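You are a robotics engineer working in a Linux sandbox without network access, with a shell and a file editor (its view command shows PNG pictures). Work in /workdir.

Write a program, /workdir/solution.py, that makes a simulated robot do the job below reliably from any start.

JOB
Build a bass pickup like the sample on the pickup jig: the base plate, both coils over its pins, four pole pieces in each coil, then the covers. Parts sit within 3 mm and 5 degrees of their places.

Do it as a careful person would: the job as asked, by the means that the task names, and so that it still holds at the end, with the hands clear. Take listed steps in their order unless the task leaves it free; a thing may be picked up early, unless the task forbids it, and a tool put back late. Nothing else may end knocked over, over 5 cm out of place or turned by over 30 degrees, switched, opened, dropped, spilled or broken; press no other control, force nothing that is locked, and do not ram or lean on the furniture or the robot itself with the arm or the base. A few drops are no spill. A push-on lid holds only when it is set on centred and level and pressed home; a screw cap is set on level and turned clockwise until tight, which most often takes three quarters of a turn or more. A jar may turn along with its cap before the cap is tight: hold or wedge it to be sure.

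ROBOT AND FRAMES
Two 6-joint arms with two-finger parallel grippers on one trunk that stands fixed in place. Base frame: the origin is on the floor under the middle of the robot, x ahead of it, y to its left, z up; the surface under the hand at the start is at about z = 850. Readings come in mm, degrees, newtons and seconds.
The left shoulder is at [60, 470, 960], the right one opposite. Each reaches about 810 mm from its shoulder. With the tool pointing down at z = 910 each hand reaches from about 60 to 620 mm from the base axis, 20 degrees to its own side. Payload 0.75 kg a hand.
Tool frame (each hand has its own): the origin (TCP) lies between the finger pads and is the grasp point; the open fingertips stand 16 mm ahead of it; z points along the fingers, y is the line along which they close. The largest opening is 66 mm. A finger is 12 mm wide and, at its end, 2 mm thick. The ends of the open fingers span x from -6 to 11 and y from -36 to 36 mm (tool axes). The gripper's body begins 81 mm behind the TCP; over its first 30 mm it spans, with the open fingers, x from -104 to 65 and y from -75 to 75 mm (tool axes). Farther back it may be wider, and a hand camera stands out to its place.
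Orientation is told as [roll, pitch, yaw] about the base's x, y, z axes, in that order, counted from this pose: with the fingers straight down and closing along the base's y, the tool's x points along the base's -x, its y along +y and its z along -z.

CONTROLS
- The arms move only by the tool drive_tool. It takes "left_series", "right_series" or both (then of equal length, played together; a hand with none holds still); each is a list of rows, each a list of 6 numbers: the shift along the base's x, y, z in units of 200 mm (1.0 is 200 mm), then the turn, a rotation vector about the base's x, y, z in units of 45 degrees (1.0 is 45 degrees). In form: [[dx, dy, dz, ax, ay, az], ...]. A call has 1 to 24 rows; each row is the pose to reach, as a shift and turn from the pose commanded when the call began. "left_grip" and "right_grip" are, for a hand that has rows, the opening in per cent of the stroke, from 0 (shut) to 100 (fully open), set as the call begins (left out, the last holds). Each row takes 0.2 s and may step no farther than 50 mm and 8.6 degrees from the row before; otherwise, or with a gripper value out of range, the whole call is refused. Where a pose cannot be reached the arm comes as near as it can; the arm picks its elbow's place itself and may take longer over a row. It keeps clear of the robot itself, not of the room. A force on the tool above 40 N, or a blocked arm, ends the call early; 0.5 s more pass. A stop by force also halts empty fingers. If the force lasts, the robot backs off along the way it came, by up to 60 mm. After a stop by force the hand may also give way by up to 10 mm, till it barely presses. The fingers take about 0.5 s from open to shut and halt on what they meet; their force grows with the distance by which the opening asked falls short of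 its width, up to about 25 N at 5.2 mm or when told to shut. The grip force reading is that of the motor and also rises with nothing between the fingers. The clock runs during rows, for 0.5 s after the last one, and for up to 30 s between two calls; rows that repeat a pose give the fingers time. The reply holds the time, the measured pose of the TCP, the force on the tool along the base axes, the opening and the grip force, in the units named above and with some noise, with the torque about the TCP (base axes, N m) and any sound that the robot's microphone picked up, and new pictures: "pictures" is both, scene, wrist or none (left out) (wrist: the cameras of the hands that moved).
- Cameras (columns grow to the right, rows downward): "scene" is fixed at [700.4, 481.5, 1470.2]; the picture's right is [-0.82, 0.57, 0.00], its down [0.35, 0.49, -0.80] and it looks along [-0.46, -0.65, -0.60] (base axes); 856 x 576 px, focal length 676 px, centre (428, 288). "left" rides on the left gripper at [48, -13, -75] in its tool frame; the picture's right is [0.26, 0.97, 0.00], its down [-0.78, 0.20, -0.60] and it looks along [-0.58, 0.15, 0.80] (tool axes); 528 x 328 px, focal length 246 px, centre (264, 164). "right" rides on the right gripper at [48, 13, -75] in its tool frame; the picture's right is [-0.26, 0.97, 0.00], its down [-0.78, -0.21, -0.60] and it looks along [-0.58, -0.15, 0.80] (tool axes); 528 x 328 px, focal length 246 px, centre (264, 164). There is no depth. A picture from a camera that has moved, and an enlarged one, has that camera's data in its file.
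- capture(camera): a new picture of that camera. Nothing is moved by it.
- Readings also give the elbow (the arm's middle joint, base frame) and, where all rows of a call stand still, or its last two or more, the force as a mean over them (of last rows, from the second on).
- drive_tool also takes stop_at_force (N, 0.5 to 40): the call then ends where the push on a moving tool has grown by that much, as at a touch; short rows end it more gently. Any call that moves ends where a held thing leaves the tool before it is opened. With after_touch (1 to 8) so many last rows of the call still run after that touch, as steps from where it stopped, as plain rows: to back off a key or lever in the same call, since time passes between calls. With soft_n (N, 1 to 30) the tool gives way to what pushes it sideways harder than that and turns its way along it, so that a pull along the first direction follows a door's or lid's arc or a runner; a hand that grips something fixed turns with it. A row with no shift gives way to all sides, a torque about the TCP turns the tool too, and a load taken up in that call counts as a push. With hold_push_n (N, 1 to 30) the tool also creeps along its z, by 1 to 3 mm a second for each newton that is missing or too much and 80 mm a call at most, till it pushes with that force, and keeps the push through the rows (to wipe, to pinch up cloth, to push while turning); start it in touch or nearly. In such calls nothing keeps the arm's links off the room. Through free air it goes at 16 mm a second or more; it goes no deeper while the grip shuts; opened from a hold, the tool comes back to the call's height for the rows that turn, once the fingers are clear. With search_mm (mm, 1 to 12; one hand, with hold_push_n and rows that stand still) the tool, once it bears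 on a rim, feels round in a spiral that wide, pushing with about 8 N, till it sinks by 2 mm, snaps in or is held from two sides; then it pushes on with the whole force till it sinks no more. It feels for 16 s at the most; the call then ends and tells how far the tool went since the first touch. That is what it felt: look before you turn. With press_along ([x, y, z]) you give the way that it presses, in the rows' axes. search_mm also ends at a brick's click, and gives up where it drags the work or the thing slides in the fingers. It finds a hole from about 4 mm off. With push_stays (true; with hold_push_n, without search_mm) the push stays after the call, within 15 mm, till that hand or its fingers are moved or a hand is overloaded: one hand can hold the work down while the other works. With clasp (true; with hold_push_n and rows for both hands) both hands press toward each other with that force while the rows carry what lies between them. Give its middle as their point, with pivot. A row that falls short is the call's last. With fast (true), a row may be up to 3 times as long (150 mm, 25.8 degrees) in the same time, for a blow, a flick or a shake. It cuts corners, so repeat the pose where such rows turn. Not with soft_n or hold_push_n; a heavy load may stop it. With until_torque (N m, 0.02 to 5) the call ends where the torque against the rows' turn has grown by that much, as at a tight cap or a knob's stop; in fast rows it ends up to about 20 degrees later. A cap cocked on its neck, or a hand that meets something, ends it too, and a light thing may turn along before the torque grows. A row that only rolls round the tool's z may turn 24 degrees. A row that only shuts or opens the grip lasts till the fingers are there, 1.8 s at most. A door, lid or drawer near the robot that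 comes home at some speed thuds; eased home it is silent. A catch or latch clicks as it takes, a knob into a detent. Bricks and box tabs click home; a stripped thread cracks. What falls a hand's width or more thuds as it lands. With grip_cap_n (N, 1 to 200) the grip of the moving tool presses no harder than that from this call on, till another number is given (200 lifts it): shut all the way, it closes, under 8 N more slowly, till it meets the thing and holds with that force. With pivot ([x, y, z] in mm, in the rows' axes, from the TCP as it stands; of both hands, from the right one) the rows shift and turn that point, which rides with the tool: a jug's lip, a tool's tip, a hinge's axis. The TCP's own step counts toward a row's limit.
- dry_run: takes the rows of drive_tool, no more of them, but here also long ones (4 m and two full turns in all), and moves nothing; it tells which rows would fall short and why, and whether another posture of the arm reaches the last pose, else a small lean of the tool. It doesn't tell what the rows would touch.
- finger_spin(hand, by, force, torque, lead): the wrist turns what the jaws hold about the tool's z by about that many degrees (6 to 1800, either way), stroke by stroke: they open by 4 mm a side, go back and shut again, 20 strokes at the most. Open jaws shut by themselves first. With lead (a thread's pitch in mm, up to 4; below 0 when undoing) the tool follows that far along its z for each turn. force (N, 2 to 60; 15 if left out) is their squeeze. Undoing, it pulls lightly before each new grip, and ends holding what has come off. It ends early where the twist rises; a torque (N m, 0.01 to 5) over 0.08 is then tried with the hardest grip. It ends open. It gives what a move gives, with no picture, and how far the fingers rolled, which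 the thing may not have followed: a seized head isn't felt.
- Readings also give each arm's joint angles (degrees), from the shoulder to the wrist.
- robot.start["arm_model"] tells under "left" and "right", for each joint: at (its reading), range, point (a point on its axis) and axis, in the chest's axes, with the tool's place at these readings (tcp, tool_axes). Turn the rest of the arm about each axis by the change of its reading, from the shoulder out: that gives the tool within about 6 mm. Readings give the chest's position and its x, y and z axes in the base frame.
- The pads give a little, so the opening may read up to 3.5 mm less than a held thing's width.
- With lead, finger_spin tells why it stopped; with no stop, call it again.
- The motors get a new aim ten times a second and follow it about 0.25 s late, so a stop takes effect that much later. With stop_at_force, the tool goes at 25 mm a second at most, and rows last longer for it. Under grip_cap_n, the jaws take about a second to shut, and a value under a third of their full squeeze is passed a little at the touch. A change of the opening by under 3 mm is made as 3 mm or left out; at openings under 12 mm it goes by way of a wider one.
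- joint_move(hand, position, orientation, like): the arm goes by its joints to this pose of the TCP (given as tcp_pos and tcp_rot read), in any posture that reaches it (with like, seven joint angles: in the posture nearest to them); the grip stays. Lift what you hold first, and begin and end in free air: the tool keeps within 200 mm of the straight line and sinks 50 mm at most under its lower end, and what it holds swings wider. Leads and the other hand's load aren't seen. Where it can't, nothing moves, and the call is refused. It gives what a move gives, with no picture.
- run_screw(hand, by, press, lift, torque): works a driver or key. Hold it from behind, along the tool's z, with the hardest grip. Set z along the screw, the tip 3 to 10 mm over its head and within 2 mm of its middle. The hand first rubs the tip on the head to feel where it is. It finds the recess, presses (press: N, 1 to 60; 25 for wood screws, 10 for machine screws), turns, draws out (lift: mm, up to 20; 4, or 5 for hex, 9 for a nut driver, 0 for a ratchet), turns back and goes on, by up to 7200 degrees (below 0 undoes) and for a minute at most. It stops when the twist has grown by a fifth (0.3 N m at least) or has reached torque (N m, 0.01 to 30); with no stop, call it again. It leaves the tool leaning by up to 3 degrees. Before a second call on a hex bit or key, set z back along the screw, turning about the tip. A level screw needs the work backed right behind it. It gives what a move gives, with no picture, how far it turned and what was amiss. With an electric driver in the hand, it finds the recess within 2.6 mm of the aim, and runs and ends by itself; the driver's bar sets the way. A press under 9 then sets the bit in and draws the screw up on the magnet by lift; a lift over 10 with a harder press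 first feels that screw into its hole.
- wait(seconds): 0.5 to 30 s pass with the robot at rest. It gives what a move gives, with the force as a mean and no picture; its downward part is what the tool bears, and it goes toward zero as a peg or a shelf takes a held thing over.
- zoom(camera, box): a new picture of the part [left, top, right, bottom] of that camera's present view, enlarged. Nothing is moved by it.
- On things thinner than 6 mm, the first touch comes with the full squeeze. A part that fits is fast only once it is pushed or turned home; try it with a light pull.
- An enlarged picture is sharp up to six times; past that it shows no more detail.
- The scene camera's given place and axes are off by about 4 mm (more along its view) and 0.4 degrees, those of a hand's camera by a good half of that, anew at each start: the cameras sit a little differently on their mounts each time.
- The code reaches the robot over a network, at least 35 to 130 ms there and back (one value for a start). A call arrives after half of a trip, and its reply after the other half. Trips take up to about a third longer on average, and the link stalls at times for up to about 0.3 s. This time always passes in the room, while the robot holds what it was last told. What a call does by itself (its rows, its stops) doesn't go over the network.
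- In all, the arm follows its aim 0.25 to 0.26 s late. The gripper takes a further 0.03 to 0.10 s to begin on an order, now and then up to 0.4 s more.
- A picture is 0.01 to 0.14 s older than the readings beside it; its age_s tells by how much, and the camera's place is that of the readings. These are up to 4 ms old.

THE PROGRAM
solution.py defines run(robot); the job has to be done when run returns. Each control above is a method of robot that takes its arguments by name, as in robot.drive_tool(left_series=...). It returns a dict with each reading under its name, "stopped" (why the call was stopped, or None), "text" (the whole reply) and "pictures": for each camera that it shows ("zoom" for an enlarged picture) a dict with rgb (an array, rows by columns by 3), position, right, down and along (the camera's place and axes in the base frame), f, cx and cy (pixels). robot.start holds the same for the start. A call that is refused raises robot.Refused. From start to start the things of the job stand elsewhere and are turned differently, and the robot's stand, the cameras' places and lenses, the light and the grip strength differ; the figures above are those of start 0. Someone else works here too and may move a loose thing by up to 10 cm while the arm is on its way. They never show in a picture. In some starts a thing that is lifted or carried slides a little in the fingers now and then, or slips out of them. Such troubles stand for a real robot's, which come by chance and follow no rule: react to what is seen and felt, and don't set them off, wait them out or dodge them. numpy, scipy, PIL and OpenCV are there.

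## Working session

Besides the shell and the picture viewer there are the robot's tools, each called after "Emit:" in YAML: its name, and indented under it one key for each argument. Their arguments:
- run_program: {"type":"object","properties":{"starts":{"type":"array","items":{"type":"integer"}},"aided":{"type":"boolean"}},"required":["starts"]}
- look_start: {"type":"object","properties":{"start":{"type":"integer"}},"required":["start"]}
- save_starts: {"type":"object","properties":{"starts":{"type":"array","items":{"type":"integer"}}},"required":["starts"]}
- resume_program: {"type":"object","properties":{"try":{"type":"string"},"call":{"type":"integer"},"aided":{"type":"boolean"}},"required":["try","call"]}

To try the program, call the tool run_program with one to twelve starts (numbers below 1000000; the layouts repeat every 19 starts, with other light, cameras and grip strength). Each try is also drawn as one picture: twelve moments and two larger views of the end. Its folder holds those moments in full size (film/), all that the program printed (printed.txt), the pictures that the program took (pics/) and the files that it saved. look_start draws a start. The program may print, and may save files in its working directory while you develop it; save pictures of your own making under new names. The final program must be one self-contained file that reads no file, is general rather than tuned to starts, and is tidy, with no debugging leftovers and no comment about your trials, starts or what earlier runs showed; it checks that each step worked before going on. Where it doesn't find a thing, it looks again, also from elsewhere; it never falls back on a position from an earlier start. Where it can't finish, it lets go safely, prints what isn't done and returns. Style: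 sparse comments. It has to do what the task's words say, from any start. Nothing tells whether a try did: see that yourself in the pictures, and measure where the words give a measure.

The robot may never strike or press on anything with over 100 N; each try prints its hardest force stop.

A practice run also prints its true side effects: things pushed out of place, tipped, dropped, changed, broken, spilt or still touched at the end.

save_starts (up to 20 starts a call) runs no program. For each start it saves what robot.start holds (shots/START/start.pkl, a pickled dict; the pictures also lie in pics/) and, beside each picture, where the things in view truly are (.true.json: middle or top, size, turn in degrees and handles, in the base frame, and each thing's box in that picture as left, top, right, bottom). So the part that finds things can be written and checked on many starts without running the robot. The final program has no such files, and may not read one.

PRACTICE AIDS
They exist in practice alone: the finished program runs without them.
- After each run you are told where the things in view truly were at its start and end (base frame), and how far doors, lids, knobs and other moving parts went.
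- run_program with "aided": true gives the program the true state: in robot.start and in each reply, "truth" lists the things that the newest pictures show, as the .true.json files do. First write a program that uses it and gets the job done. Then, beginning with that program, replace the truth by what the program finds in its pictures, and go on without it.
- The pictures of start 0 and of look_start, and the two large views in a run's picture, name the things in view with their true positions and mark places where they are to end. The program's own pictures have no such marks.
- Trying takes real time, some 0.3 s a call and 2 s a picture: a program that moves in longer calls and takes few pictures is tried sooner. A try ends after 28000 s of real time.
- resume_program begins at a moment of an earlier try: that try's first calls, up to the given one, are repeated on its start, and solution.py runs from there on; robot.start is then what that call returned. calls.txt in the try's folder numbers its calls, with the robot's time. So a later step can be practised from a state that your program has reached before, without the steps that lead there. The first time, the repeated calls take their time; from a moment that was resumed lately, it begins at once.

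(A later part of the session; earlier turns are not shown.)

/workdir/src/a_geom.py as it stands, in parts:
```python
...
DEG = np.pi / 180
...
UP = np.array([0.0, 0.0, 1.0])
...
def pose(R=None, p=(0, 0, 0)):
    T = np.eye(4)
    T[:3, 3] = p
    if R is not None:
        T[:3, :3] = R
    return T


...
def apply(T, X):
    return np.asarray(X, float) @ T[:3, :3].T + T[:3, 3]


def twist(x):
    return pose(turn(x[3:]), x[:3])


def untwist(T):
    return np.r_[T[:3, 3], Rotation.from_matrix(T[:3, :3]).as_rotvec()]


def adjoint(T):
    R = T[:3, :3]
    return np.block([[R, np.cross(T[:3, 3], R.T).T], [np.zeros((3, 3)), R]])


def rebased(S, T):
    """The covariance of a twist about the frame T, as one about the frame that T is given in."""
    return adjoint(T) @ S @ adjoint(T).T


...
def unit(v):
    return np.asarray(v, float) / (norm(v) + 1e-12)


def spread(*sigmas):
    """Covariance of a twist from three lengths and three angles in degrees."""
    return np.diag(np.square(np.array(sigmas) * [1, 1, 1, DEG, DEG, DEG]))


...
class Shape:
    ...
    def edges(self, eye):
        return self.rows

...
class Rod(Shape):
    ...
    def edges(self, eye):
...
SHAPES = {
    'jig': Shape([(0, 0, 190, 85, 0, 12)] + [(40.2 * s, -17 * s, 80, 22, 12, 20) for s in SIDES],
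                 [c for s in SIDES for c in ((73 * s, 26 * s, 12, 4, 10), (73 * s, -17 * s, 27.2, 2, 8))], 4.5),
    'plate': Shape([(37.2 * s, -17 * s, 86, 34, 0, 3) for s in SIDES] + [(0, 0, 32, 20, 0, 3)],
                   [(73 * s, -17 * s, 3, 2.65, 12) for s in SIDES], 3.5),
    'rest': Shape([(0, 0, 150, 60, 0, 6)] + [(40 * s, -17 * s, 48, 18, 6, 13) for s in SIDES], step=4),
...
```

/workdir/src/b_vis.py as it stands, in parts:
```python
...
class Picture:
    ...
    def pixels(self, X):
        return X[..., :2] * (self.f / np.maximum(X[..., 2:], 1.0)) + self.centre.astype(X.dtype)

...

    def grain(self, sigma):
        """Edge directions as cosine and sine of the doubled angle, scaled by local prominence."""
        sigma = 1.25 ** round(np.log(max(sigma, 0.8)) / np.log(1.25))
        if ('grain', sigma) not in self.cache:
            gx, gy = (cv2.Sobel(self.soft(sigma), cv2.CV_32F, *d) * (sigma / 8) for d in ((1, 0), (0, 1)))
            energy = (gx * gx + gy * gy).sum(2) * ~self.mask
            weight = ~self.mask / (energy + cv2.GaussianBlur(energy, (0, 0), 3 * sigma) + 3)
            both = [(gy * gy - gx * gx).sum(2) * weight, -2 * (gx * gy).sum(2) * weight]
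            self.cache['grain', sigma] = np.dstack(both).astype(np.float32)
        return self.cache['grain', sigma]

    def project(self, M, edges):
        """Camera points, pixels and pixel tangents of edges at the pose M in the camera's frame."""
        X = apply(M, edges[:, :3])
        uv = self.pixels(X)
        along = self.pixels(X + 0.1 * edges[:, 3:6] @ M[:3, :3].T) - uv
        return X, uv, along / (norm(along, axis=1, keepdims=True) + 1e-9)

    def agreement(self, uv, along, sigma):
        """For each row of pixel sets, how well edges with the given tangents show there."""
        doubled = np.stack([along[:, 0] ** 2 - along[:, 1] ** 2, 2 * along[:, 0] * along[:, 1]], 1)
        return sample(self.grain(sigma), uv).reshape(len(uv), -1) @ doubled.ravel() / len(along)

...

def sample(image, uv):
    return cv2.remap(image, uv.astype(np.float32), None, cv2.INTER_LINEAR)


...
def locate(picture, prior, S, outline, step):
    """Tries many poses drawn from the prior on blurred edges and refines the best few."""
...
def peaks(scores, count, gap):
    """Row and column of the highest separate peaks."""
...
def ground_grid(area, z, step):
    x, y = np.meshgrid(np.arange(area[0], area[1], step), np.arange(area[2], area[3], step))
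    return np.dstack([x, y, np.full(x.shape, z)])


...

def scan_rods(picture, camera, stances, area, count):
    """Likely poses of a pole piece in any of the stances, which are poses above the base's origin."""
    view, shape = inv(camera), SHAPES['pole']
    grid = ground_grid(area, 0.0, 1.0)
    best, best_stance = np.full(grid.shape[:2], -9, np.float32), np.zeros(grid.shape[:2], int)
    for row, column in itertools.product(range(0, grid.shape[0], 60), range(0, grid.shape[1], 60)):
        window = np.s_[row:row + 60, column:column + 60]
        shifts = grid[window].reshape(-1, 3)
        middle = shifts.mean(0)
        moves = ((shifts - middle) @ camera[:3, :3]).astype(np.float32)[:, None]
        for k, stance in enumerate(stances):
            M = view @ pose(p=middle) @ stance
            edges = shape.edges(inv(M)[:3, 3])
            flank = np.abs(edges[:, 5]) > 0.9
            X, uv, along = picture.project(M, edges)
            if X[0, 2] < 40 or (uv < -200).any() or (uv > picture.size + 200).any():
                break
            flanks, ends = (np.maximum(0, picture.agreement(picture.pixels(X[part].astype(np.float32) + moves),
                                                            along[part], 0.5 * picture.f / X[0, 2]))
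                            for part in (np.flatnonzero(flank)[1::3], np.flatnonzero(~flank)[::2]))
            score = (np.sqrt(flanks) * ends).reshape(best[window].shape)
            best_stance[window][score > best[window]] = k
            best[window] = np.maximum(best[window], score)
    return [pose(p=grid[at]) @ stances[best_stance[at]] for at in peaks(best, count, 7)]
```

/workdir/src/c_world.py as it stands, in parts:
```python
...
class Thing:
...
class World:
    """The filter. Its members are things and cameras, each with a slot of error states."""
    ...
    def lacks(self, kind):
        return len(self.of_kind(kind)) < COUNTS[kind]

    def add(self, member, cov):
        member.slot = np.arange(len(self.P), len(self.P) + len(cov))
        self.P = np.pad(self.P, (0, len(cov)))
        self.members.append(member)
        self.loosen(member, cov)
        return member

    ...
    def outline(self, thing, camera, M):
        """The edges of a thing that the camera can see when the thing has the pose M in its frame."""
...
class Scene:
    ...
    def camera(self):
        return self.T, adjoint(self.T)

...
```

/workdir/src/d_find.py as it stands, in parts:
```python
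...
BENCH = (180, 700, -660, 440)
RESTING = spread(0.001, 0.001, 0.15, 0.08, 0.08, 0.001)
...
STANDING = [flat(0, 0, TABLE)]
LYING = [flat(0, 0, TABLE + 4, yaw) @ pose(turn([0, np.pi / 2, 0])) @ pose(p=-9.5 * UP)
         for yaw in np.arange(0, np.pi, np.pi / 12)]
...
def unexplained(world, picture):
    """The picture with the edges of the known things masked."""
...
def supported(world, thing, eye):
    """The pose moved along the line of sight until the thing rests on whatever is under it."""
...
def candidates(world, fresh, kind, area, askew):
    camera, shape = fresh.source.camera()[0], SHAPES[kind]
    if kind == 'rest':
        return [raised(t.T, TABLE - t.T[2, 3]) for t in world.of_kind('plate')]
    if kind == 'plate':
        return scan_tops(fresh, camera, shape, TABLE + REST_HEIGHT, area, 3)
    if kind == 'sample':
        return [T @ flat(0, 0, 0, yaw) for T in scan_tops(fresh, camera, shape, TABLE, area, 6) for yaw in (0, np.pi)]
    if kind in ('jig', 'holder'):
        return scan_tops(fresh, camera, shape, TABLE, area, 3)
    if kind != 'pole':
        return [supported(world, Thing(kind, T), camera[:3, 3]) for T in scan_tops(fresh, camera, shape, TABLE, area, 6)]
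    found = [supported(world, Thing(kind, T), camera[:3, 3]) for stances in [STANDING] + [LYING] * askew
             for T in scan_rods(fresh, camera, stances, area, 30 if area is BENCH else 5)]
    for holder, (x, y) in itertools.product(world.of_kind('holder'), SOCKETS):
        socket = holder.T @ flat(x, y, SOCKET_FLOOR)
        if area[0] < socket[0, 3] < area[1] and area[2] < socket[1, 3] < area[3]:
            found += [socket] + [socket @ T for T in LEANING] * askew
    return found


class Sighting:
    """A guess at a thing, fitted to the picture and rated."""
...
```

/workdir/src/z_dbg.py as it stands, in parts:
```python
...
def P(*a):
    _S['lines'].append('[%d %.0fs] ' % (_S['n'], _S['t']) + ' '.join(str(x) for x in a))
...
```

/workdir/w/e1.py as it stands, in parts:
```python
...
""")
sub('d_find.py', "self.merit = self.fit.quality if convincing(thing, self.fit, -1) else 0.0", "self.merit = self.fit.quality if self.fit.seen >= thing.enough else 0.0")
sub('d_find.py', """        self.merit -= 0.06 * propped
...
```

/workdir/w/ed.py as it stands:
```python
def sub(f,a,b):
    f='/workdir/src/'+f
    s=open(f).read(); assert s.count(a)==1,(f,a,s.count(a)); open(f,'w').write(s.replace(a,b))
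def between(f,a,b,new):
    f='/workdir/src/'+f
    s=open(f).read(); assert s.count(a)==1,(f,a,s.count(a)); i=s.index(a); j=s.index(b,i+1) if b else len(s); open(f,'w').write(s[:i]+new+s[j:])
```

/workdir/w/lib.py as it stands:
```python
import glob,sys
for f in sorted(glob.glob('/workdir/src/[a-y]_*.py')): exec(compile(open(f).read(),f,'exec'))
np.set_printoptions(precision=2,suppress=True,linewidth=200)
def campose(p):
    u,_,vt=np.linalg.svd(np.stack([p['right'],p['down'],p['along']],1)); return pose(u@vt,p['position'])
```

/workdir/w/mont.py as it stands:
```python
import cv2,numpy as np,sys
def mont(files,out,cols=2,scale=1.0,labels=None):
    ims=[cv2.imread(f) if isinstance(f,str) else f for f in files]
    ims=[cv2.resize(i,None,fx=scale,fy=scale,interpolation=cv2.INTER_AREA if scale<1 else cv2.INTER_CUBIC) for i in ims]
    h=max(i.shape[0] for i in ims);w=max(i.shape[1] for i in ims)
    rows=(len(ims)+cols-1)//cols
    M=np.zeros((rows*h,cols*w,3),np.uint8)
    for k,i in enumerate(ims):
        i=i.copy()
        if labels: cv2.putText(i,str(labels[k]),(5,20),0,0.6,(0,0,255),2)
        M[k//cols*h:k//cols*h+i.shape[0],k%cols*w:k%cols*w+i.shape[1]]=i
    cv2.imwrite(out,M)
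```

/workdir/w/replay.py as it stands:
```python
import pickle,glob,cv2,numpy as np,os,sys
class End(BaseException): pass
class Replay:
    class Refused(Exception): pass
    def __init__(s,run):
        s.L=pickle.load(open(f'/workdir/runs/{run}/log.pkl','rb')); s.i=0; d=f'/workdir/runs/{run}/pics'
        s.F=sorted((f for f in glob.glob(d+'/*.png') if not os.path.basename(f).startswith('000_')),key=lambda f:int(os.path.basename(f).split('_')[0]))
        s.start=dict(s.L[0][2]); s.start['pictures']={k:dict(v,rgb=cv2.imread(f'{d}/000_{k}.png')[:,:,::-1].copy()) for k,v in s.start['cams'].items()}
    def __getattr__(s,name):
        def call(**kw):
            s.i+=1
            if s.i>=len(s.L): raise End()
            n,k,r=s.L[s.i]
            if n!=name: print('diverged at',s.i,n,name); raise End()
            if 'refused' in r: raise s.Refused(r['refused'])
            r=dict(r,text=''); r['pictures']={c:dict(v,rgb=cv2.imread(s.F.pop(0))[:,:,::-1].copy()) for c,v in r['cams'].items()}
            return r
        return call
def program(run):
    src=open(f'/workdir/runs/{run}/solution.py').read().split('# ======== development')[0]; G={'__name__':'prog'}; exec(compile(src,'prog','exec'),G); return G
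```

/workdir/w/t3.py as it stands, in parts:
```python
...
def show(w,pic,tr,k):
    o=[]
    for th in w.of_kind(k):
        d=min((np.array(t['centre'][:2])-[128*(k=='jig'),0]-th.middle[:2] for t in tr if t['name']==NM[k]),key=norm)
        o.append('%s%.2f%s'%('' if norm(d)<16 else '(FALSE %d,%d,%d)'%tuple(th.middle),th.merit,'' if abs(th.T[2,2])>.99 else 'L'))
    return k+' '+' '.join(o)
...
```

```bash
cd /workdir/w; cat > t23.py <<'EOF'
from lib import *
import pickle
W=World()
def unhidden(edges,M,eye,width):
    X=apply(eye@M,edges[:,:3]); rays=eye[:3,3]-X
    x,y,z=np.moveaxis(X[:,None]+rays[:,None]*np.linspace(0,0.5,30)[:,None],2,0)
    back=-z
    inside=(back>-0.5)&(x>-5.5-0.341*back)&(x<5.5+0.194*back)&(abs(y)>width/2+0.09*back-0.3)&(abs(y)<width/2+2+0.442*back)
    return edges[~inside.any(1)]
def load():
    return [d for f in sorted(glob.glob('held_*.pkl')) for d in pickle.load(open(f,'rb'))]
def fit(d,S,step=0.5):
    pic=Picture(d['rgb'],d['f'],d['centre'],None); th=Thing(d['kind'],np.eye(4)); M=inv(d['eye'])@inv(d['taken'])
    out=lambda at:unhidden(W.outline(th,None,at),at,d['eye'],d['width'])
    f=locate(pic,M,rebased(S,pose(p=d['taken'][:3,3])),out,step); f.out=out; f.pic=pic
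    c=pose(p=d['taken'][:3,3]); f.x=untwist(inv(c)@inv(M)@f.M@c); f.x[3:]/=DEG
    return f
if __name__=='__main__':
  last=None
  for d in load():
    if d['kind']!='pole': continue
    a=fit(d,spread(0.5,0.1,0.4,0.2,0.3,0.2)); b=fit(d,spread(0.6,0.1,3,0.2,0.3,0.2)); c=fit(d,spread(0.6,0.1,3,0.5,4,0.2))
    if d['pick']!=last: print('\n'+d['run'][9:],d['n'],end=' ')
    last=d['pick']
    print('| n%d %2d x%4.1f; %2d z%4.1f; %2d t%3.0f'%(a.seen,a.quality*100,a.x[0],b.quality*100,b.x[2],c.quality*100,c.x[4]),end=' ')
EOF
export OMP_NUM_THREADS=1 OPENBLAS_NUM_THREADS=1; python3 t23.py | cut -c1-160 | head -48
```

```text
0 176 | n39 37 x-0.2; 38 z-0.5; 39 t -0 | n39 35 x-0.3; 38 z-0.3; 43 t  5 
0 222 | n39 38 x 0.2; 38 z-0.1; 37 t -0 | n39 39 x 0.2; 39 z 0.1; 44 t  8 
0 259 | n36 45 x-0.5; 45 z-0.1; 45 t -1 | n36 41 x-0.5; 41 z-0.2; 42 t -1 
0 293 | n30 52 x 0.9; 50 z 0.5; 52 t -1 
0 327 | n37 29 x 0.3; 29 z 0.3; 29 t  0 | n37 37 x 0.4; 37 z 0.1; 30 t  5 
0 365 | n34 49 x 0.8; 49 z 0.2; 52 t -1 
0 396 | n36 43 x-0.1; 43 z-0.1; 43 t  0 | n36 40 x-0.1; 40 z-0.1; 42 t  6 
0 434 | n33 51 x 0.6; 51 z 0.2; 50 t -1 
0 466 | n38 39 x 0.4; 38 z 0.2; 38 t -0 | n37 36 x 0.4; 37 z 0.2; 37 t  4 
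0 503 | n33 53 x-0.1; 53 z-0.0; 54 t -0 
0 536 | n36 38 x 0.3; 39 z 1.1; 39 t -0 | n38 16 x-0.4; 30 z 1.3; 22 t -1 
0 571 | n35 36 x 0.1; 37 z 0.3; 37 t -0 | n35 33 x 0.2; 35 z 0.5; 28 t  4 
13 162 | n37 43 x 1.1; 43 z 0.4; 44 t -0 | n37 39 x 1.0; 39 z 0.5; 41 t  8 | n37 37 x 1.0; 37 z 0.8; 41 t  4 | n36 53 x 1.0; 50 z 1.0; 51 t -1 | n37 42 x 1.1; 4
13 227 | n37 46 x-0.4; 47 z 0.6; 47 t -1 | n36 46 x-0.2; 46 z 0.4; 45 t -1 
13 262 | n36 37 x 0.5; 38 z-0.3; 38 t  0 | n37 21 x-0.9; 22 z-2.1; 36 t  5 
13 296 | n36 40 x 0.2; 40 z-0.5; 39 t  0 | n36 40 x 0.2; 40 z-0.4; 40 t  0 
13 333 | n36 41 x-0.0; 42 z-0.9; 43 t  0 | n36 41 x 0.0; 42 z-0.9; 42 t  5 
13 369 | n56 37 x 0.5; 37 z 0.1; 42 t  4 | n56 41 x 0.5; 41 z 0.1; 42 t  4 
13 409 | n38 54 x-0.8; 54 z-1.2; 54 t -0 | n38 45 x-0.8; 46 z-1.3; 47 t -1 
13 451 | n39 49 x-0.3; 49 z-0.0; 49 t -0 | n39 49 x-0.3; 49 z 0.0; 49 t -1 
6 183 | n37 52 x 0.3; 52 z-0.3; 52 t -0 
6 214 | n39 58 x-0.6; 57 z 0.2; 57 t -0 | n39 54 x-0.5; 53 z 0.2; 53 t -0 
6 255 | n32 52 x 0.2; 52 z-0.3; 53 t -0 
6 287 | n39 44 x 0.1; 44 z-0.3; 44 t  0 | n39 43 x 0.1; 42 z-0.2; 42 t  7 
6 321 | n33 55 x 0.2; 55 z-0.4; 55 t -0 
6 352 | n35 55 x-0.6; 54 z-0.0; 54 t  0 | n36 53 x-0.5; 53 z-0.1; 52 t -0 
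6 390 | n40 45 x-0.1; 45 z-0.4; 45 t  0 
6 420 | n36 58 x-0.0; 58 z 0.4; 57 t -0 | n36 53 x 0.0; 53 z 0.3; 53 t -1 
6 453 | n40 47 x-0.1; 47 z-0.4; 48 t  0 
6 484 | n46 57 x 0.0; 59 z 0.7; 59 t -0 | n46 58 x 0.0; 59 z 0.7; 59 t -0 | n46 58 x 0.0; 59 z 0.8; 59 t -0 
6 534 | n38 39 x 0.1; 39 z-0.4; 40 t -0 
6 568 | n38 54 x 0.2; 54 z 0.8; 53 t -0 | n37 52 x 0.2; 50 z 0.9; 50 t -1 
6 604 | n35 49 x 0.2; 49 z-0.5; 50 t  0 
6 635 | n37 43 x-0.3; 43 z-0.3; 24 t-10 | n37 46 x-0.3; 46 z-0.2; 45 t -0 
6 675 | n40 48 x 0.1; 49 z-0.9; 48 t -0 
6 706 | n38 53 x-0.2; 53 z 0.1; 53 t -0 | n38 48 x-0.2; 48 z 0.2; 49 t -1 
8 197 | n37 42 x 0.1; 41 z 0.1; 42 t -1 
8 230 | n49 48 x 0.2; 48 z 0.2; 49 t -0 | n49 47 x 0.3; 47 z 0.3; 48 t -0 
8 266 | n50 34 x 0.2; 35 z 1.0; 37 t  3 
8 304 | n38 42 x 0.4; 41 z-1.0; 41 t -1 
8 335 | n39 48 x-0.4; 48 z-0.1; 48 t -0 | n39 47 x-0.3; 47 z-0.1; 49 t -1 
8 376 | n55 49 x 0.2; 50 z 0.9; 51 t  0 | n55 50 x 0.2; 50 z 1.2; 51 t -0 
8 419 | n55 49 x 0.4; 49 z 0.5; 49 t  2 | n55 50 x 0.4; 50 z 0.4; 53 t  2 
8 456 | n36 42 x-0.1; 42 z-0.1; 43 t -0 
8 486 | n38 38 x-0.1; 38 z-0.2; 39 t  0 | n38 43 x-0.0; 43 z-0.5; 43 t  0 
8 523 | n37 40 x 0.3; 40 z-0.0; 39 t -1 
8 554 | n37 41 x-0.6; 40 z-0.2; 40 t  0 | n38 39 x-0.6; 39 z-0.5; 40 t -0 
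```

```bash
cd /workdir/w; cat > t24.py <<'EOF'
from t23 import *
last=None
for d in load():
    if d['kind']=='pole': continue
    b=fit(d,spread(0.6,0.1,2.5,0.2,0.3,0.2)); c=fit(d,spread(0.6,0.1,2.5,2.5,6,0.2))
    if d['pick']!=last: print('\n'+d['run'][9:],d['n'],d['kind'],end=' ')
    last=d['pick']
    print('| n%d %2d %4.1f %4.1f %4.1f; %2d t%4.1f %4.1f'%(b.seen,b.quality*100,*b.x[:3],c.quality*100,*c.x[3:5]),end=' ')
EOF
export OMP_NUM_THREADS=1 OPENBLAS_NUM_THREADS=1; python3 t24.py | cut -c1-160 | head -48; cd ..; awk -F'[][ ]' '$2>=46 && $2<=90' runs/012_start6/trace.txt | cut -c1-140
```

```text
0 55 plate | n78 55  0.3 -0.0 -0.2; 56 t 0.6 -0.3 | n77 55  0.2 -0.0 -0.2; 55 t 0.4 -0.3 | n81 53  0.2 -0.1 -0.0; 53 t 0.7 -0.5 
0 95 coil | n146 56 -0.4  0.0 -0.4; 56 t-0.1  0.0 | n146 55 -0.3  0.0 -0.4; 55 t 0.2  0.2 
0 130 coil | n146 56 -0.1 -0.0 -0.2; 56 t 0.3 -0.2 | n146 55  0.0 -0.0 -0.2; 56 t 0.5  0.0 | n146 56  0.0 -0.0 -0.3; 56 t 0.5  0.3 
0 608 cover | n142 60 -0.1 -0.1 -0.7; 60 t 0.1 -0.2 | n142 62 -0.1 -0.1 -0.7; 62 t 0.3 -0.1 
0 642 cover | n142 58 -0.2 -0.1 -0.4; 58 t 0.4  0.1 | n142 55 -0.3 -0.0 -0.3; 55 t 0.4  0.0 
13 56 plate | n77 58  0.1  0.1  0.1; 59 t 0.8 -0.3 | n77 58  0.1  0.0  0.1; 58 t 0.2 -0.1 | n76 50  0.0  0.0  0.3; 52 t 0.5 -0.1 
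13 93 coil | n146 56  0.1 -0.1 -0.0; 56 t 0.6 -0.7 | n146 55  0.1 -0.1  0.0; 56 t 0.9 -0.5 
13 126 coil | n146 57 -0.0 -0.0 -0.5; 57 t 0.5 -0.5 | n146 53 -0.0 -0.0 -0.4; 54 t 0.5 -0.5 
13 484 cover | n142 60  0.0 -0.0 -0.3; 60 t-0.1  0.0 | n142 61  0.0 -0.0 -0.3; 61 t 0.2 -0.0 
13 518 cover | n142 58 -0.1 -0.0 -0.4; 58 t-0.1 -0.0 | n142 56 -0.1 -0.0 -0.4; 56 t 0.1 -0.0 
6 56 plate | n85 54 -0.1  0.1 -0.0; 55 t 1.1  0.2 | n84 50 -0.1  0.1 -0.2; 55 t 1.4  4.4 
6 109 coil | n146 56 -0.3  0.0  0.1; 56 t 0.0  0.0 | n146 56 -0.2  0.0  0.1; 56 t 0.3  0.0 
6 145 coil | n146 54 -0.1 -0.0 -0.6; 54 t 0.4 -0.8 | n146 51 -0.1 -0.0 -0.5; 52 t 0.2 -0.7 
6 743 cover | n142 60  0.0 -0.0 -0.3; 60 t-0.2 -0.1 | n142 59 -0.1  0.1 -0.1; 59 t-0.5  0.3 
6 781 cover | n142 60 -0.0 -0.1 -0.3; 60 t 0.2 -0.1 | n142 62  0.0 -0.0 -0.4; 63 t 0.2 -0.3 
8 81 plate | n97 57  0.3  0.1 -0.0; 57 t-0.2  0.9 | n97 58  0.2  0.1 -0.1; 58 t-0.4  1.3 
8 120 coil | n148 52  0.4 -0.1 -0.3; 53 t 1.0  0.1 | n148 53  0.3 -0.1 -0.3; 53 t 1.0  0.2 
8 161 coil | n146 57 -0.6 -0.1 -0.1; 57 t 0.9 -0.4 | n146 52 -0.5 -0.1 -0.2; 53 t 0.9 -0.4 
8 699 cover | n142 62  0.5 -0.0 -0.6; 62 t 0.1  0.3 | n142 64  0.5 -0.0 -0.6; 64 t 0.1  0.4 
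8 747 cover | n142 57  0.4 -0.1 -0.2; 57 t 0.0 -0.1 | n142 57  0.4 -0.0 -0.1; 57 t 0.2 -0.1 
9 62 plate | n88 52  0.3  0.1  0.2; 52 t-0.2  0.3 | n88 53  0.3  0.0  0.0; 53 t 0.0  0.2 
9 101 coil | n146 61 -0.0 -0.1 -0.2; 61 t 0.6 -0.3 | n146 63 -0.0 -0.1 -0.2; 63 t 0.6 -0.5 
9 140 coil | n146 59 -0.5 -0.0  0.6; 59 t 0.6 -0.3 | n146 57 -0.4 -0.0  0.7; 57 t 0.6 -0.2 
9 566 cover | n142 65  0.1 -0.1  0.3; 65 t 0.4 -0.2 | n142 66  0.2 -0.1  0.3; 67 t 0.4 -0.2 | n142 65  0.2 -0.1  0.4; 66 t 0.2 -0.6 | n142 65  0.2 -0.1  0.4; 65
9 630 cover | n142 53  0.1 -0.2  0.1; 54 t 0.7 -0.3 | n142 53  0.1 -0.1  0.2; 53 t 0.7 -0.2 
[46 60s]       move r [400.1  76.6 867.2] miss [ 1.2  0.7 -0.7] off 1.4 F [1.2, 1.5, 1.6] w 46.0
[47 61s]       move r [400.1  76.6 861.6] miss [ 0.5 -0.2 -0. ] off 0.5 F [4.1, 4.5, 0.9] w 46.0
[48 62s]     grip r 0 -> 33.6
[49 63s]       move r [399.9  76.7 861.3] miss [-0.2 -0.5 -0.4] off 0.7 F [2.2, 3.1, -1.4] w 33.6
[50 64s]       move r [399.9  76.7 872.7] miss [-1.2 -2.  -7.2] off 2.4 F [1.2, 1.5, -4.4] w 33.6
[51 64s]       move r [399.9  76.7 886.7] miss [-1.3 -2.3 -6.5] off 2.8 F [0.0, 1.6, -5.6] w 33.6
[51 64s] picked [ 32.9 -17.   -1.4] yaw -179.9 tilt 30.1
[52 65s]       move r [398.6  74.4 920.5] miss [ 0.  -1.8 -4.2] off 1.8 F [1.4, 1.3, -4.8] w 33.6
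[53 67s]       move r [ 417.9 -131.7  920.5] miss [ 1.1 -1.  -1.9] off 1.6 F [6.1, 3.5, -2.6] w 33.6
[54 68s]       move r [ 417.9 -131.7  893.1] miss [ 0.4 -0.7 -0.8] off 1.0 F [1.3, -0.1, -0.2] w 33.6
[56 69s]    in hand q 0.56 0.57 n 76 change [ 0.1 -0.1 -0. ] [-0.1 -0.  -0. ] wide [-0.9 -0.2  0. ]
[56 69s]    match jig q 0.26 n 27 chi 3 [-0.9  1.5 -0.7] [ 0.   0.1 -0.1]
[56 69s]    match cover q 0.70 n 66 chi 1 [ 0.3 -0.7  0.6] [-0.  -0.1 -0. ]
[57 70s]       move r [ 417.6 -132.   884.1] miss [ 0.2 -0.6 -0.5] off 0.7 F [0.2, 0.1, 0.2] w 33.6
[58 71s]       move r [ 417.6 -132.   880.1] miss [ 0.3 -0.7 -0.2] off 0.9 F [1.8, -0.6, 1.4] w 33.6
[59 72s]       move r [ 417.6 -132.   880.1] miss [ 0.1 -0.7 -0.4] off 0.8 F [-0.1, -0.5, -1.5] w 33.6
[61 73s]    in hand q 0.50 0.54 n 76 change [ 0.1 -0.1  0.1] [-0.1 -0.  -0. ] wide [ 0.2 -3.4 -0.1]
[61 73s]    match jig q 0.71 n 40 chi 2 [ 0.3 -0.3 -0.3] [ 0.1 -0.   0.1]
[61 73s]    match cover q -0.08 n 16 chi 0 [ 0. -0. -0.] [ 0. -0. -0.]
[61 73s]    match cover q 0.69 n 52 chi 3 [-0.   0.4  0.1] [-0. -0.  0.]
[62 74s]       move r [ 417.4 -132.1  879.7] miss [-0.3 -0.5  0. ] off 0.6 F [-3.8, -2.0, -0.7] w 33.6
[63 75s]       move r [ 417.4 -132.1  879.7] miss [-0.3 -0.5 -0.3] off 0.6 F [-2.7, -2.4, 0.0] w 33.6
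[64 76s]       move r [ 417.4 -132.1  879.7] miss [-0.3 -0.   0. ] off 0.5 F [-4.0, -2.4, 0.2] w 33.6
[65 76s]       move r [ 417.4 -132.1  879.7] miss [-0.2 -0.1  0.2] off 0.6 F [-4.8, -2.5, -1.1] w 33.6
[66 77s]       move r [ 417.4 -132.1  874.2] miss [ 0.1 -0.1  0.2] off 0.2 F [1.0, -0.2, 1.9] w 33.6
[67 78s]       move r [ 417.4 -132.1  868.3] miss [ 0.6  0.2 -0.1] off 0.7 F [-0.6, -0.3, 0.8] w 33.6
[68 79s]       move r [ 418.  -131.9  868. ] miss [0.1 0.  0.2] off 0.1 F [-3.8, -1.6, 0.1] w 33.6
[69 80s]     grip r 41.0 -> 41.6
[70 81s]       move r [ 418.2 -131.9  868.8] miss [-0.4 -0.1 -0.3] off 0.5 F [-0.2, 0.7, -3.1] w 41.6
[71 82s]       move r [ 418.2 -131.9  880.2] miss [0.6 0.3 0.5] off 0.7 F [0.4, 0.5, -3.6] w 41.6
[72 82s]       move r [ 418.2 -131.9  892.2] miss [ 0.3 -0.1  0. ] off 0.3 F [0.9, 0.4, -2.7] w 41.6
[74 83s]    match jig q 0.68 n 60 chi 2 [ 0.2 -0.4 -0.1] [ 0.  -0.   0.1]
[74 83s]    match cover q 0.44 n 23 chi 5 [ 0.   0.7 -1. ] [ 0.  -0.2 -0.1]
[74 83s]    match cover q 0.70 n 70 chi 2 [0.1 0.2 0.2] [ 0. -0.  0.]
[74 83s]    match plate q 0.47 n 96 chi 0 [-0.1  0.3 -0. ] [0.1 0.  0.1]
[74 83s]    match plate+ q 0.54 n 96 chi 215 [ 0.2 -0.2  1.1] [2.3 1.9 0.1]
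[74 83s] NOT SEATED plate [0.45 5.1 ]
[74 83s] PRESS
[75 85s]       move r [ 418.4 -132.1  920.6] miss [ 0.2 -0.6 -0. ] off 0.6 F [0.5, 0.2, -2.9] w 41.6
[76 86s]       move r [434.4 -99.1 920.5] miss [-1.1  0.5  0.4] off 1.2 F [-5.0, -2.7, -0.7] w 41.6
[77 86s]       move r [434.4 -99.1 898.1] miss [0.4 0.7 1.3] off 0.8 F [0.7, 0.4, 2.5] w 41.6
[78 87s]     grip r 16 -> 16.4
[79 88s]       move r [434.4 -99.1 887.1] miss [0.5 0.7 1.1] off 0.8 F [1.0, 1.1, 2.1] w 16.4
[80 89s]       move r [434.4 -99.1 887.1] miss [ 0.3 -0.2  0.3] off 0.3 F [1.0, 0.4, 1.3] w 16.4
[81 90s]       move r [434.4 -99.1 872.1] miss [0.8 0.2 4.3] off 0.8 F [-2.8, -2.0, 6.8] w 16.8
[82 91s]       move r [434.4 -99.1 872.1] miss [0.9 0.3 4.2] off 1.0 F [-5.0, -4.8, 7.3] w 16.8
[82 91s]     BLOCKED [1.  4.2] 7.3
[83 92s]       move r [435.3 -98.8 876.9] miss [-0.8 -0.2 -0.6] off 0.8 F [0.6, 0.5, -3.3] w 16.4
[84 92s]       move r [435.3 -98.8 888.3] miss [ 0.2 -0.   0.2] off 0.2 F [0.2, 0.5, -3.8] w 16.4
[85 93s]       move r [435.3 -98.8 900.3] miss [-0.4  0.1 -0.7] off 0.4 F [0.4, 0.0, -3.4] w 16.4
[86 94s]     grip r 46.0 -> 46.4
[88 95s]    match jig q 0.64 n 92 chi 1 [ 0.   0.2 -0.2] [-0. -0.  0.]
[88 95s]    match cover q 0.64 n 161 chi 1 [-0.1 -0.   0.2] [ 0.1 -0.1  0. ]
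[88 95s]    match plate q 0.60 n 106 chi 2 [-0.5 -0.1 -1.6] [-2.2 -2.3  0.2]
[88 95s] PLACED plate [0.81 0.14]
[88 95s] ROUTE coil [ 576.1 -247.2  850. ] yaw 97.0 tilt 0.0 cost 1.1 right goal [ 417.6 -128.8  872.7] yaw -89.5 tilt 0.4
[89 96s]       move r [435.4 -98.  920.6] miss [ 0.6 -0.5  0. ] off 0.8 F [0.7, 1.1, -2.7] w 46.4
[90 98s]       move r [ 576.1 -247.2  918. ] miss [ 0.3 -1.8  0.2] off 1.8 F [-9.9, -4.6, -0.7] w 46.4
```

```bash
cd /workdir/w; cat > t25.py <<'EOF'
from t23 import *
A=spread(0.6,0.1,0.5,0.2,0.3,0.2); B=A+spread(0.8,0,3,0,0,0); C=B+spread(0,0,0,1.5,7,0)
def best(d,m1=0.02,m2=0.08):
    fs=[fit(d,S) for S in (A,B,C)]; k=int(np.argmax([fs[0].quality,fs[1].quality-m1,fs[2].quality-m2])); return k,fs[k],fs
last=None; R={}
for d in load():
    if d['kind']!='pole': continue
    first=d['pick']!=last; last=d['pick']
    k,f,fs=best(d); foot=(d['eye']@fs[0].M)[:3,3]
    R.setdefault(('none',first),[]).append((k,f.quality,*((d['eye']@f.M)[:3,3]-foot)))
    if not first: continue
    for name,x in (('z',[0,0,3.3,0,0,0]),('x',[2.5,0,0,0,0,0]),('t6',[0,0,0,0,6*DEG,0]),('t-12',[0,0,1,0,-12*DEG,0])):
        c=pose(p=d['taken'][:3,3]); e=dict(d,taken=c@twist(np.array(x,float))@inv(c)@d['taken'])
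        k,f,_=best(e); R.setdefault((name,first),[]).append((k,f.quality,*((d['eye']@f.M)[:3,3]-foot)))
for key,v in R.items():
    v=np.array(v); print(key,'n',len(v),'choice',np.bincount(v[:,0].astype(int),minlength=3),'q',np.percentile(v[:,1],[0,10,50]),'|foot err| pct 50 80 90 100',np.percentile(norm(v[:,2:4],axis=1),[50,80,90,100]))
EOF
export OMP_NUM_THREADS=1 OPENBLAS_NUM_THREADS=1; time python3 t25.py
```

```text
('none', True) n 61 choice [59  0  2] q [0.29 0.39 0.45] |foot err| pct 50 80 90 100 [0.   0.   0.   2.37]
('z', True) n 61 choice [ 6 52  3] q [0.31 0.39 0.45] |foot err| pct 50 80 90 100 [0.1  0.22 0.78 1.88]
('x', True) n 61 choice [32 24  5] q [0.12 0.38 0.46] |foot err| pct 50 80 90 100 [0.26 0.38 0.63 3.68]
('t6', True) n 61 choice [ 6  1 54] q [0.26 0.38 0.45] |foot err| pct 50 80 90 100 [0.14 0.35 1.57 3.27]
('t-12', True) n 61 choice [ 6  3 52] q [0.19 0.38 0.45] |foot err| pct 50 80 90 100 [0.15 0.96 3.06 3.98]
('none', False) n 44 choice [41  0  3] q [0.34 0.38 0.46] |foot err| pct 50 80 90 100 [0.   0.   0.   1.63]
real	0m29.666s
user	0m28.229s
sys	0m1.432s
```

```bash
cd /workdir; grep -v '      move' runs/012_start4/trace.txt | awk -F'[][ ]' '($2>=35 && $2<=130) || ($2>=668 && $2<=860)' | grep -v 'match \(jig\|holder\|plate\|coil\|cover\)' | cut -c1-170 | grep -v '^\S* \S* known' | grep -v EXAMINE | awk '/detect/ && !/\(4[34][0-9],[123][0-9],/ {next} {print}' | head -60
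```

```text
[35 36s] calibrated True right off [ 0.99  0.43 -0.47 -3.32  0.74 -0.07] sag [ 0.1  -0.    0.01] mount [ 0.16 -0.14 -0.05] [-0.08  0.17 -0.  ] lead [ 0.02 -0.03 -0.04 -0.
[35 36s] SEARCH pole None
[67 108s]   detect pole (430,32,9 t0)0.23 (430,32,9 t0)0.17 (439,25,9 t0)0.12 (439,25,9 t0)0.09 hints 1
[70 112s]   detect pole (439,24,4 t89)0.42 (439,24,4 t89)0.37 (437,39,4 t89)0.10 (455,-1,19 t0)0.09 hints 1
[73 117s]   detect pole (439,22,4 t89)0.37 (439,22,4 t89)0.18 (463,39,18 t89)0.13 (463,39,18 t89)0.12 hints 1
[87 128s]   detect pole (440,24,4 t89)0.47 (637,-294,4 t89)0.30 (626,-393,4 t89)0.30 (630,-386,4 t89)0.27 (619,-406,4 t89)0.27 (613,-419,4 t89)0.26 (657,-157,4 t89)0.26 (
[94 168s]   detect pole (437,21,4 t89)0.22 (487,-49,18 t89)0.20 (469,8,17 t0)0.19 (437,21,4 t89)0.16 hints 1
[122 211s]   detect pole (411,82,4 t89)0.18 (396,66,9 t0)0.18 (396,66,9 t0)0.17 (438,22,4 t89)0.16 hints 0
[668 770s]    match pole q 0.57 n 38 chi 2 [-0.6 -0.1 -0. ] [-0. -0. -0.]
[668 770s] PLACED pole [ 0.27 -0.02]
[668 770s] SEARCH pole None
[678 772s]   detect pole (439,24,4 t89)0.47 (623,-395,4 t89)0.30 (635,-294,4 t89)0.29 (632,-307,4 t89)0.28 (683,-141,4 t89)0.28 (617,-406,4 t89)0.27 (611,-419,4 t89)0.26 
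[680 807s]     grip l 66.0 -> 65.5
[682 808s]   detect pole (430,30,9 t0)0.18 (438,23,9 t0)0.17 (438,23,9 t0)0.16 (430,30,9 t0)0.14 hints 0
[685 815s]     grip r 66.0 -> 65.9
[707 835s]   detect pole (439,24,4 t89)0.47 (611,-419,4 t89)0.30 (623,-395,4 t89)0.29 (636,-293,4 t89)0.29 (632,-307,4 t89)0.28 (683,-141,4 t89)0.27 (626,-388,4 t89)0.27 
[753 927s]   detect pole *(436,20,4 t89)0.48 (489,-48,18 t89)0.21 (466,-34,18 t27)0.21 (469,8,17 t0)0.20 hints 0
[753 927s] ROUTE pole [443.3  14.8 854. ] yaw 137.0 tilt 90.0 cost 5.5 left spot [420. -68. 850.] yaw 89.9 tilt 0.0
[757 942s]     grip l 20.0 -> 19.8
[759 943s]    match pole q 0.05 n 44 chi 1 [-0.1  0.6  0.1] [-0.4  0.   0. ]
[759 943s]    match pole+ q 0.18 n 44 chi 213 [0.  1.2 7.9] [-3.1 -0.   0. ]
[759 943s] MISHAP the pole is not where it was
[759 943s] SEARCH pole [436.02  20.98 854.01]
[762 948s]     grip l 66.0 -> 65.5
[773 964s]   detect pole (417,53,4 t89)0.40 (417,53,4 t89)0.40 (388,57,10 t89)0.18 (434,37,4 t89)0.14 hints 1
[831 1114s] ROUTE pole [425.1  43.3 854. ] yaw -44.0 tilt 90.0 cost 12.7 left spot [410.5 -12.  854. ] yaw 0.0 tilt 90.0
[834 1128s]     grip l 20.0 -> 20.5
[836 1129s]    match pole q 0.16 n 64 chi 3 [0.  0.3 0.5] [-1.2  0.  -0. ]
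[836 1129s]    match pole+ q 0.44 n 64 chi 47 [ 0.2 -0.5  2.9] [-5.4 -0.  -0. ]
[839 1131s]    match pole q 0.50 n 64 chi 0 [-0.2  0.1  0.1] [ 0. -0. -0.]
[843 1135s]     grip l 0 -> 6.5
[846 1137s] picked [-2.6  0.   9.1] yaw -179.1 tilt 77.9
[851 1142s]    in hand q 0.51 0.51 n 28 change [-0.  -0.   0.9] [ 0.  0. -0.] wide [ 0.5 -0.4 -0. ]
[855 1145s]     grip l 15.0 -> 15.5
[860 1149s]    match pole q 0.53 n 64 chi 1 [-0.4 -0.1 -0.2] [-0.   0.1 -0. ]
[860 1149s] SET DOWN pole [ 0.23 -0.04]
[860 1149s] ROUTE pole [429.7 -12.1 854. ] yaw 0.5 tilt 90.0 cost 5.4 right spot [ 364. -388.  850.] yaw 89.9 tilt 0.0
```

```bash
cd /workdir/w; cat > t26.py <<'EOF'
from replay import *
from mont import mont
run=sys.argv[1]; rb=Replay(run); F=list(rb.F); M={}
n=0
for name,kw,r in rb.L[1:]:
    if 'refused' in r: continue
    n+=1
    for c in r['cams']: M[n]=F.pop(0)
ns=[int(a) for a in sys.argv[2:]]
mont([M[n] for n in ns],'/workdir/w/m.png',3 if len(ns)>4 else 2,1.0 if len(ns)>4 else 1.4,ns)
EOF
python3 t26.py 012_start4 67 70 73 94 122 682 753 773 836
```

```text
(no output)
```

View /workdir/w/m.png

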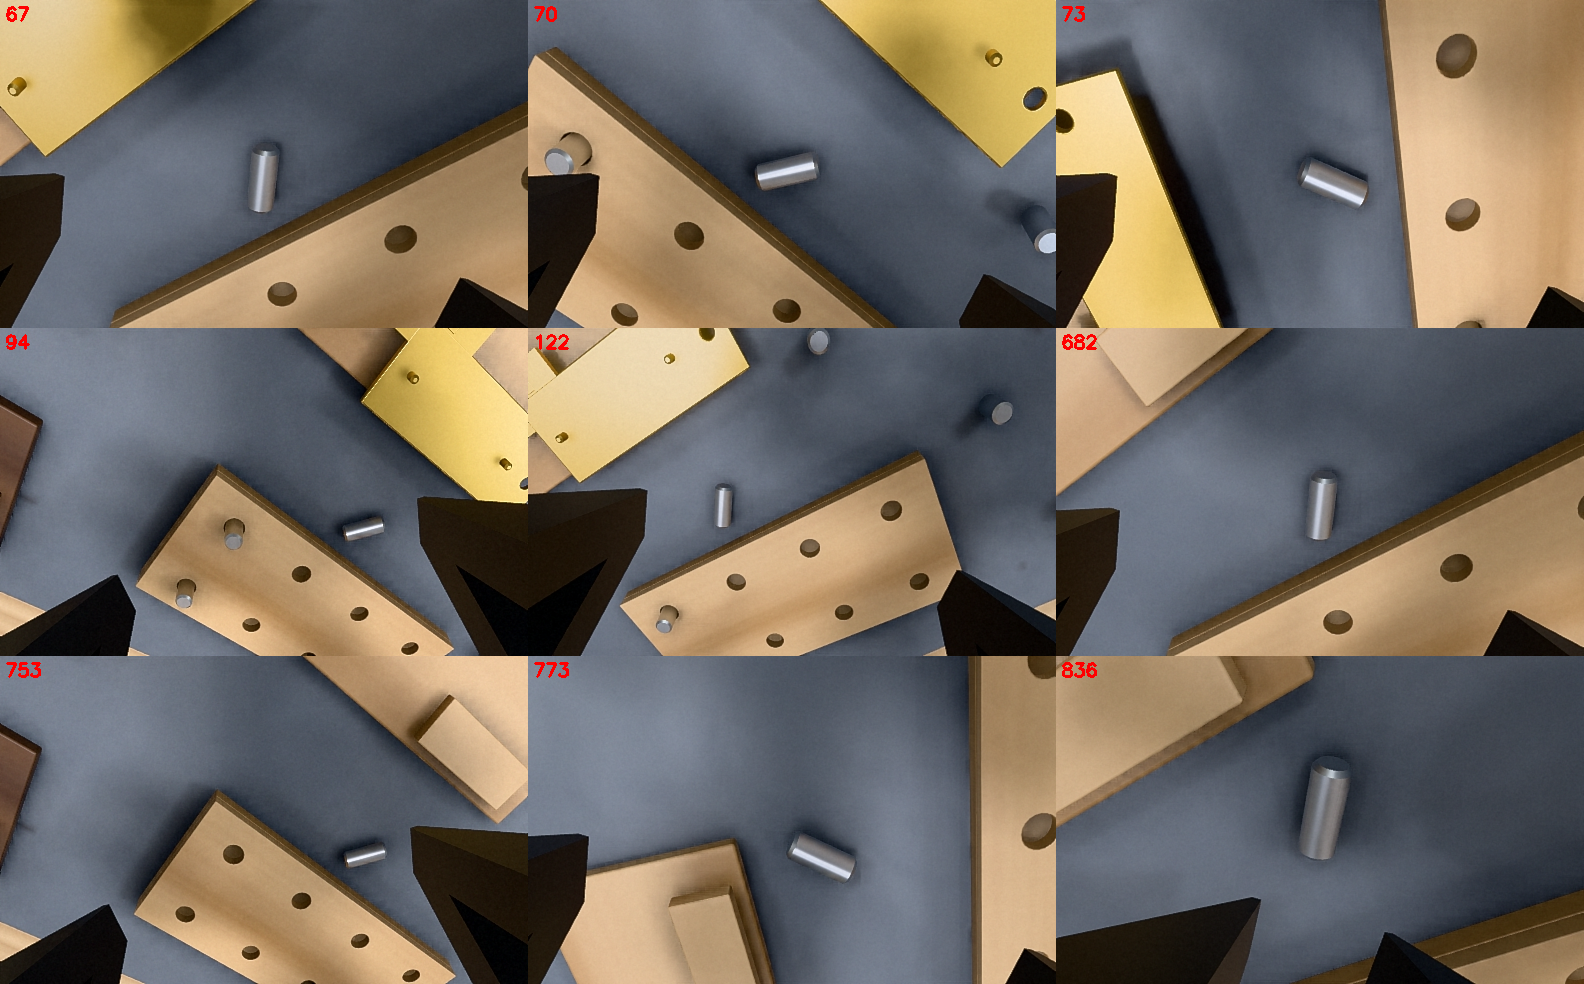

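```bash
cd /workdir/w; cat > t27.py <<'EOF'
from replay import *
for run in sys.argv[1:]:
    G=program(run); D=[]; f=G['detect']
    def g(world,picture,kind,area=G['BENCH'],askew=False,**kw):
        if kind=='pole' and world.lacks(kind):
            T,moves=picture.source.camera(); A=G['adjoint'](np.linalg.inv(T))@moves; s=picture.source.slot
            scene=picture.source.__class__.__name__=='Scene'
            if not(scene and (not askew or sum(d['scene'] for d in D)>=3)):
              D.append(dict(run=run,n=rb.i,rgb=picture.rgb,f=picture.f,centre=picture.centre,mask=np.packbits(picture.mask),T=T.copy(),cov=A@world.P[np.ix_(s,s)]@A.T,things=[(t.kind,t.T.copy()) for t in world.things],area=area,scene=scene))
        return f(world,picture,kind,area,askew,**kw)
    G['detect']=g
    rb=Replay(run)
    try: G['run'](rb)
    except End: print('ended early')
    pickle.dump(D,open(f'det_{run}.pkl','wb')); print(run,len(D),flush=True)
EOF
export OMP_NUM_THREADS=1 OPENBLAS_NUM_THREADS=1; python3 t27.py 012_start4 & python3 t27.py 012_start8; wait; ls -la det_*
```

```text
Trying again: the left arm cannot go there: it found no way there; nothing moved
Trying again: the cover is not where it was
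012_start8 5
Trying again: the pole is not where it was
012_start4 84
-rw-r--r-- 1 agent agent 85721966 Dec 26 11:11 det_012_start4.pkl
-rw-r--r-- 1 agent agent  2722407 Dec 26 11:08 det_012_start8.pkl
```

```bash
cd /workdir/w; cat > e2.py <<'EOF'
from ed import *
sub('b_vis.py', '''    def grain(self, sigma):
        """Edge directions as cosine and sine of the doubled angle, scaled by local prominence."""
        sigma = 1.25 ** round(np.log(max(sigma, 0.8)) / np.log(1.25))
''', '''    def whiteness(self, sigma):
        sigma = usual_blur(sigma)
        if ('white', sigma) not in self.cache:
            self.cache['white', sigma] = cv2.GaussianBlur(self.rgb.min(2).astype(np.float32), (0, 0), sigma) * ~self.mask
        return self.cache['white', sigma]

    def grain(self, sigma):
        """Edge directions as cosine and sine of the doubled angle, scaled by local prominence."""
        sigma = usual_blur(sigma)
''')
sub('b_vis.py', '''def sample(image, uv):''', '''def usual_blur(sigma):
    return 1.25 ** round(np.log(max(sigma, 0.8)) / np.log(1.25))


def sample(image, uv):''')
between('b_vis.py', "def scan_rods(", None, '''def gleam(picture, M, moves=np.zeros((1, 1, 3))):
    """For each shift of a lying pole piece, how much lighter its back is than all around it."""
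    eye = inv(M)[:3, 3]
    spots = [(0, 3.5), (0, 9.5), (0, 15.5), (0, -4.5), (0, 23.5), (-7, 6), (-7, 13), (7, 6), (7, 13)]
    X = apply(M, [aside * unit([-eye[1], eye[0], 0]) + along * UP for aside, along in spots]).astype(np.float32)
    light = sample(picture.whiteness(1.3 * picture.f / M[2, 3]), picture.pixels(X + moves))
    back, around = light[:, :3].min(1), light[:, 3:].max(1)
    return np.clip((back - around) / (back + 20), 0, 1) * (light > 0).all(1)


def rod_outline(picture, M, moves):
    """For each shift of a pole piece, how well both its flanks and its ends show."""
    edges = SHAPES['pole'].edges(inv(M)[:3, 3])
    flank = np.abs(edges[:, 5]) > 0.9
    X, _, along = picture.project(M, edges)
    flanks, ends = (np.maximum(0, picture.agreement(picture.pixels(X[part].astype(np.float32) + moves),
                                                    along[part], 0.5 * picture.f / M[2, 3]))
                    for part in (np.flatnonzero(flank)[1::3], np.flatnonzero(~flank)[::2]))
    return np.sqrt(flanks) * ends


def scan_rods(picture, camera, stances, rate, area, count):
    """The best rated poses of a pole piece in any of the stances, which are poses above the base's origin."""
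    grid = ground_grid(area, 0.0, 1.0)
    best, best_stance = np.full(grid.shape[:2], -9, np.float32), np.zeros(grid.shape[:2], int)
    for row, column in itertools.product(range(0, grid.shape[0], 60), range(0, grid.shape[1], 60)):
        window = np.s_[row:row + 60, column:column + 60]
        shifts = grid[window].reshape(-1, 3)
        moves = ((shifts - shifts.mean(0)) @ camera[:3, :3]).astype(np.float32)[:, None]
        for k, stance in enumerate(stances):
            M = inv(camera) @ pose(p=shifts.mean(0)) @ stance
            uv = picture.pixels(M[:3, 3])
            if M[2, 3] < 40 or (uv < -200).any() or (uv > picture.size + 200).any():
                break
            score = rate(picture, M, moves).reshape(best[window].shape)
            best_stance[window][score > best[window]] = k
            best[window] = np.maximum(best[window], score)
    return [pose(p=grid[at]) @ stances[best_stance[at]] for at in peaks(best, count, 7)]
''')
sub('d_find.py', """    found = [supported(world, Thing(kind, T), camera[:3, 3]) for stances in [STANDING] + [LYING] * askew
             for T in scan_rods(fresh, camera, stances, area, 30 if area is BENCH else 5)]
""", """    found = [supported(world, Thing(kind, T), camera[:3, 3]) for way in [(STANDING, rod_outline)] + [(LYING, gleam)] * askew
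             for T in scan_rods(fresh, camera, *way, area, 30 if area is BENCH else 5)]
""")
EOF
python3 e2.py; cat > t28.py <<'EOF'
from lib import *
import pickle,time
class Src:
    def __init__(s,T): s.T=T
    def camera(s): return s.T,adjoint(s.T)
    def nudge(s,x): s.T=s.T@twist(x)
def setup(d):
    w=World(); src=w.add(Src(d['T']),d['cov']+1e-9*np.eye(6))
    for k,T in d['things']: w.add(Thing(k,T),RESTING)
    p=Picture(d['rgb'],d['f'],d['centre'],src,np.unpackbits(d['mask'])[:d['rgb'].size//3].reshape(d['rgb'].shape[:2])>0)
    return w,p
if __name__=='__main__':
  false=[]
  for d in pickle.load(open('det_012_start4.pkl','rb')):
    w,p=setup(d); t0=time.time(); fresh=unexplained(w,p); area=BENCH if d['scene'] else d['area']
    true=np.array([437,22] if d['n']<756 else [417,53]); o=[]
    for T in scan_rods(fresh,d['T'],LYING,gleam,area,30 if d['scene'] else 4):
        T=supported(w,Thing('pole',T),d['T'][:3,3]); s=Sighting(w,fresh,'pole',T); m=s.thing.middle
        r=(gleam(fresh,inv(d['T'])@T)[0],gleam(fresh,s.fit.M)[0],s.merit,s.fit.quality)
        if norm(m[:2]-true)<9: o.append('(%d,%d) g %.2f %.2f lik %.2f q %.2f shift %.1f'%(*m[:2],*r,norm((s.T-T)[:3,3])))
        else: false.append((*r,*m[:2],d['n']))
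    if o: print(d['n'],'scene' if d['scene'] else '','%.1fs'%(time.time()-t0),*o[:1])
  false=np.array(false); print(false[np.argsort(-false[:,0]-false[:,2])[:10]])
EOF
export OMP_NUM_THREADS=1 OPENBLAS_NUM_THREADS=1; python3 t28.py
```

```text
45 scene 8.2s (437,24) g 0.31 0.00 lik 0.25 q 0.35 shift 2.3
67  0.3s (439,24) g 0.37 0.39 lik 0.31 q 0.31 shift 1.1
70  0.3s (441,23) g 0.50 0.47 lik 0.38 q 0.47 shift 1.9
73  0.3s (439,22) g 0.35 0.32 lik 0.35 q 0.40 shift 1.9
87 scene 7.7s (437,23) g 0.31 0.00 lik 0.25 q 0.35 shift 2.5
94  0.4s (438,23) g 0.46 0.43 lik 0.20 q 0.30 shift 0.4
122  0.3s (439,22) g 0.34 0.09 lik 0.25 q 0.27 shift 3.4
678 scene 7.2s (435,23) g 0.30 0.00 lik 0.24 q 0.34 shift 3.2
682  0.2s (438,23) g 0.35 0.37 lik 0.29 q 0.28 shift 1.0
753  0.3s (439,24) g 0.43 0.41 lik 0.21 q 0.29 shift 0.7
764  0.3s (415,51) g 0.41 0.42 lik 0.15 q 0.30 shift 1.2
767  0.3s (417,50) g 0.31 0.30 lik 0.24 q 0.24 shift 1.6
770  0.2s (417,51) g 0.44 0.43 lik 0.36 q 0.45 shift 1.2
773  0.2s (415,50) g 0.30 0.31 lik 0.15 q 0.24 shift 1.0
823  0.3s (415,52) g 0.32 0.36 lik 0.14 q 0.26 shift 1.1
831  0.3s (416,53) g 0.42 0.43 lik 0.25 q 0.25 shift 0.9
[[   0.47    0.39    0.1     0.11  692.   -469.     87.  ]
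 [   0.47    0.18    0.1     0.13  693.   -480.    678.  ]
 [   0.44    0.2     0.08    0.12  685.   -454.     45.  ]
 [   0.48    0.      0.04    0.08  423.01 -143.63   87.  ]
 [   0.4     0.27    0.11    0.12  696.   -479.     87.  ]
 [   0.42    0.23    0.08    0.08  689.   -470.    678.  ]
 [   0.44    0.27    0.05    0.06  693.   -474.     45.  ]
 [   0.41    0.23    0.07    0.11  684.   -456.    678.  ]
 [   0.42    0.26    0.06    0.06  697.   -484.     45.  ]
 [   0.4     0.1     0.08    0.13  688.   -454.     87.  ]]
```

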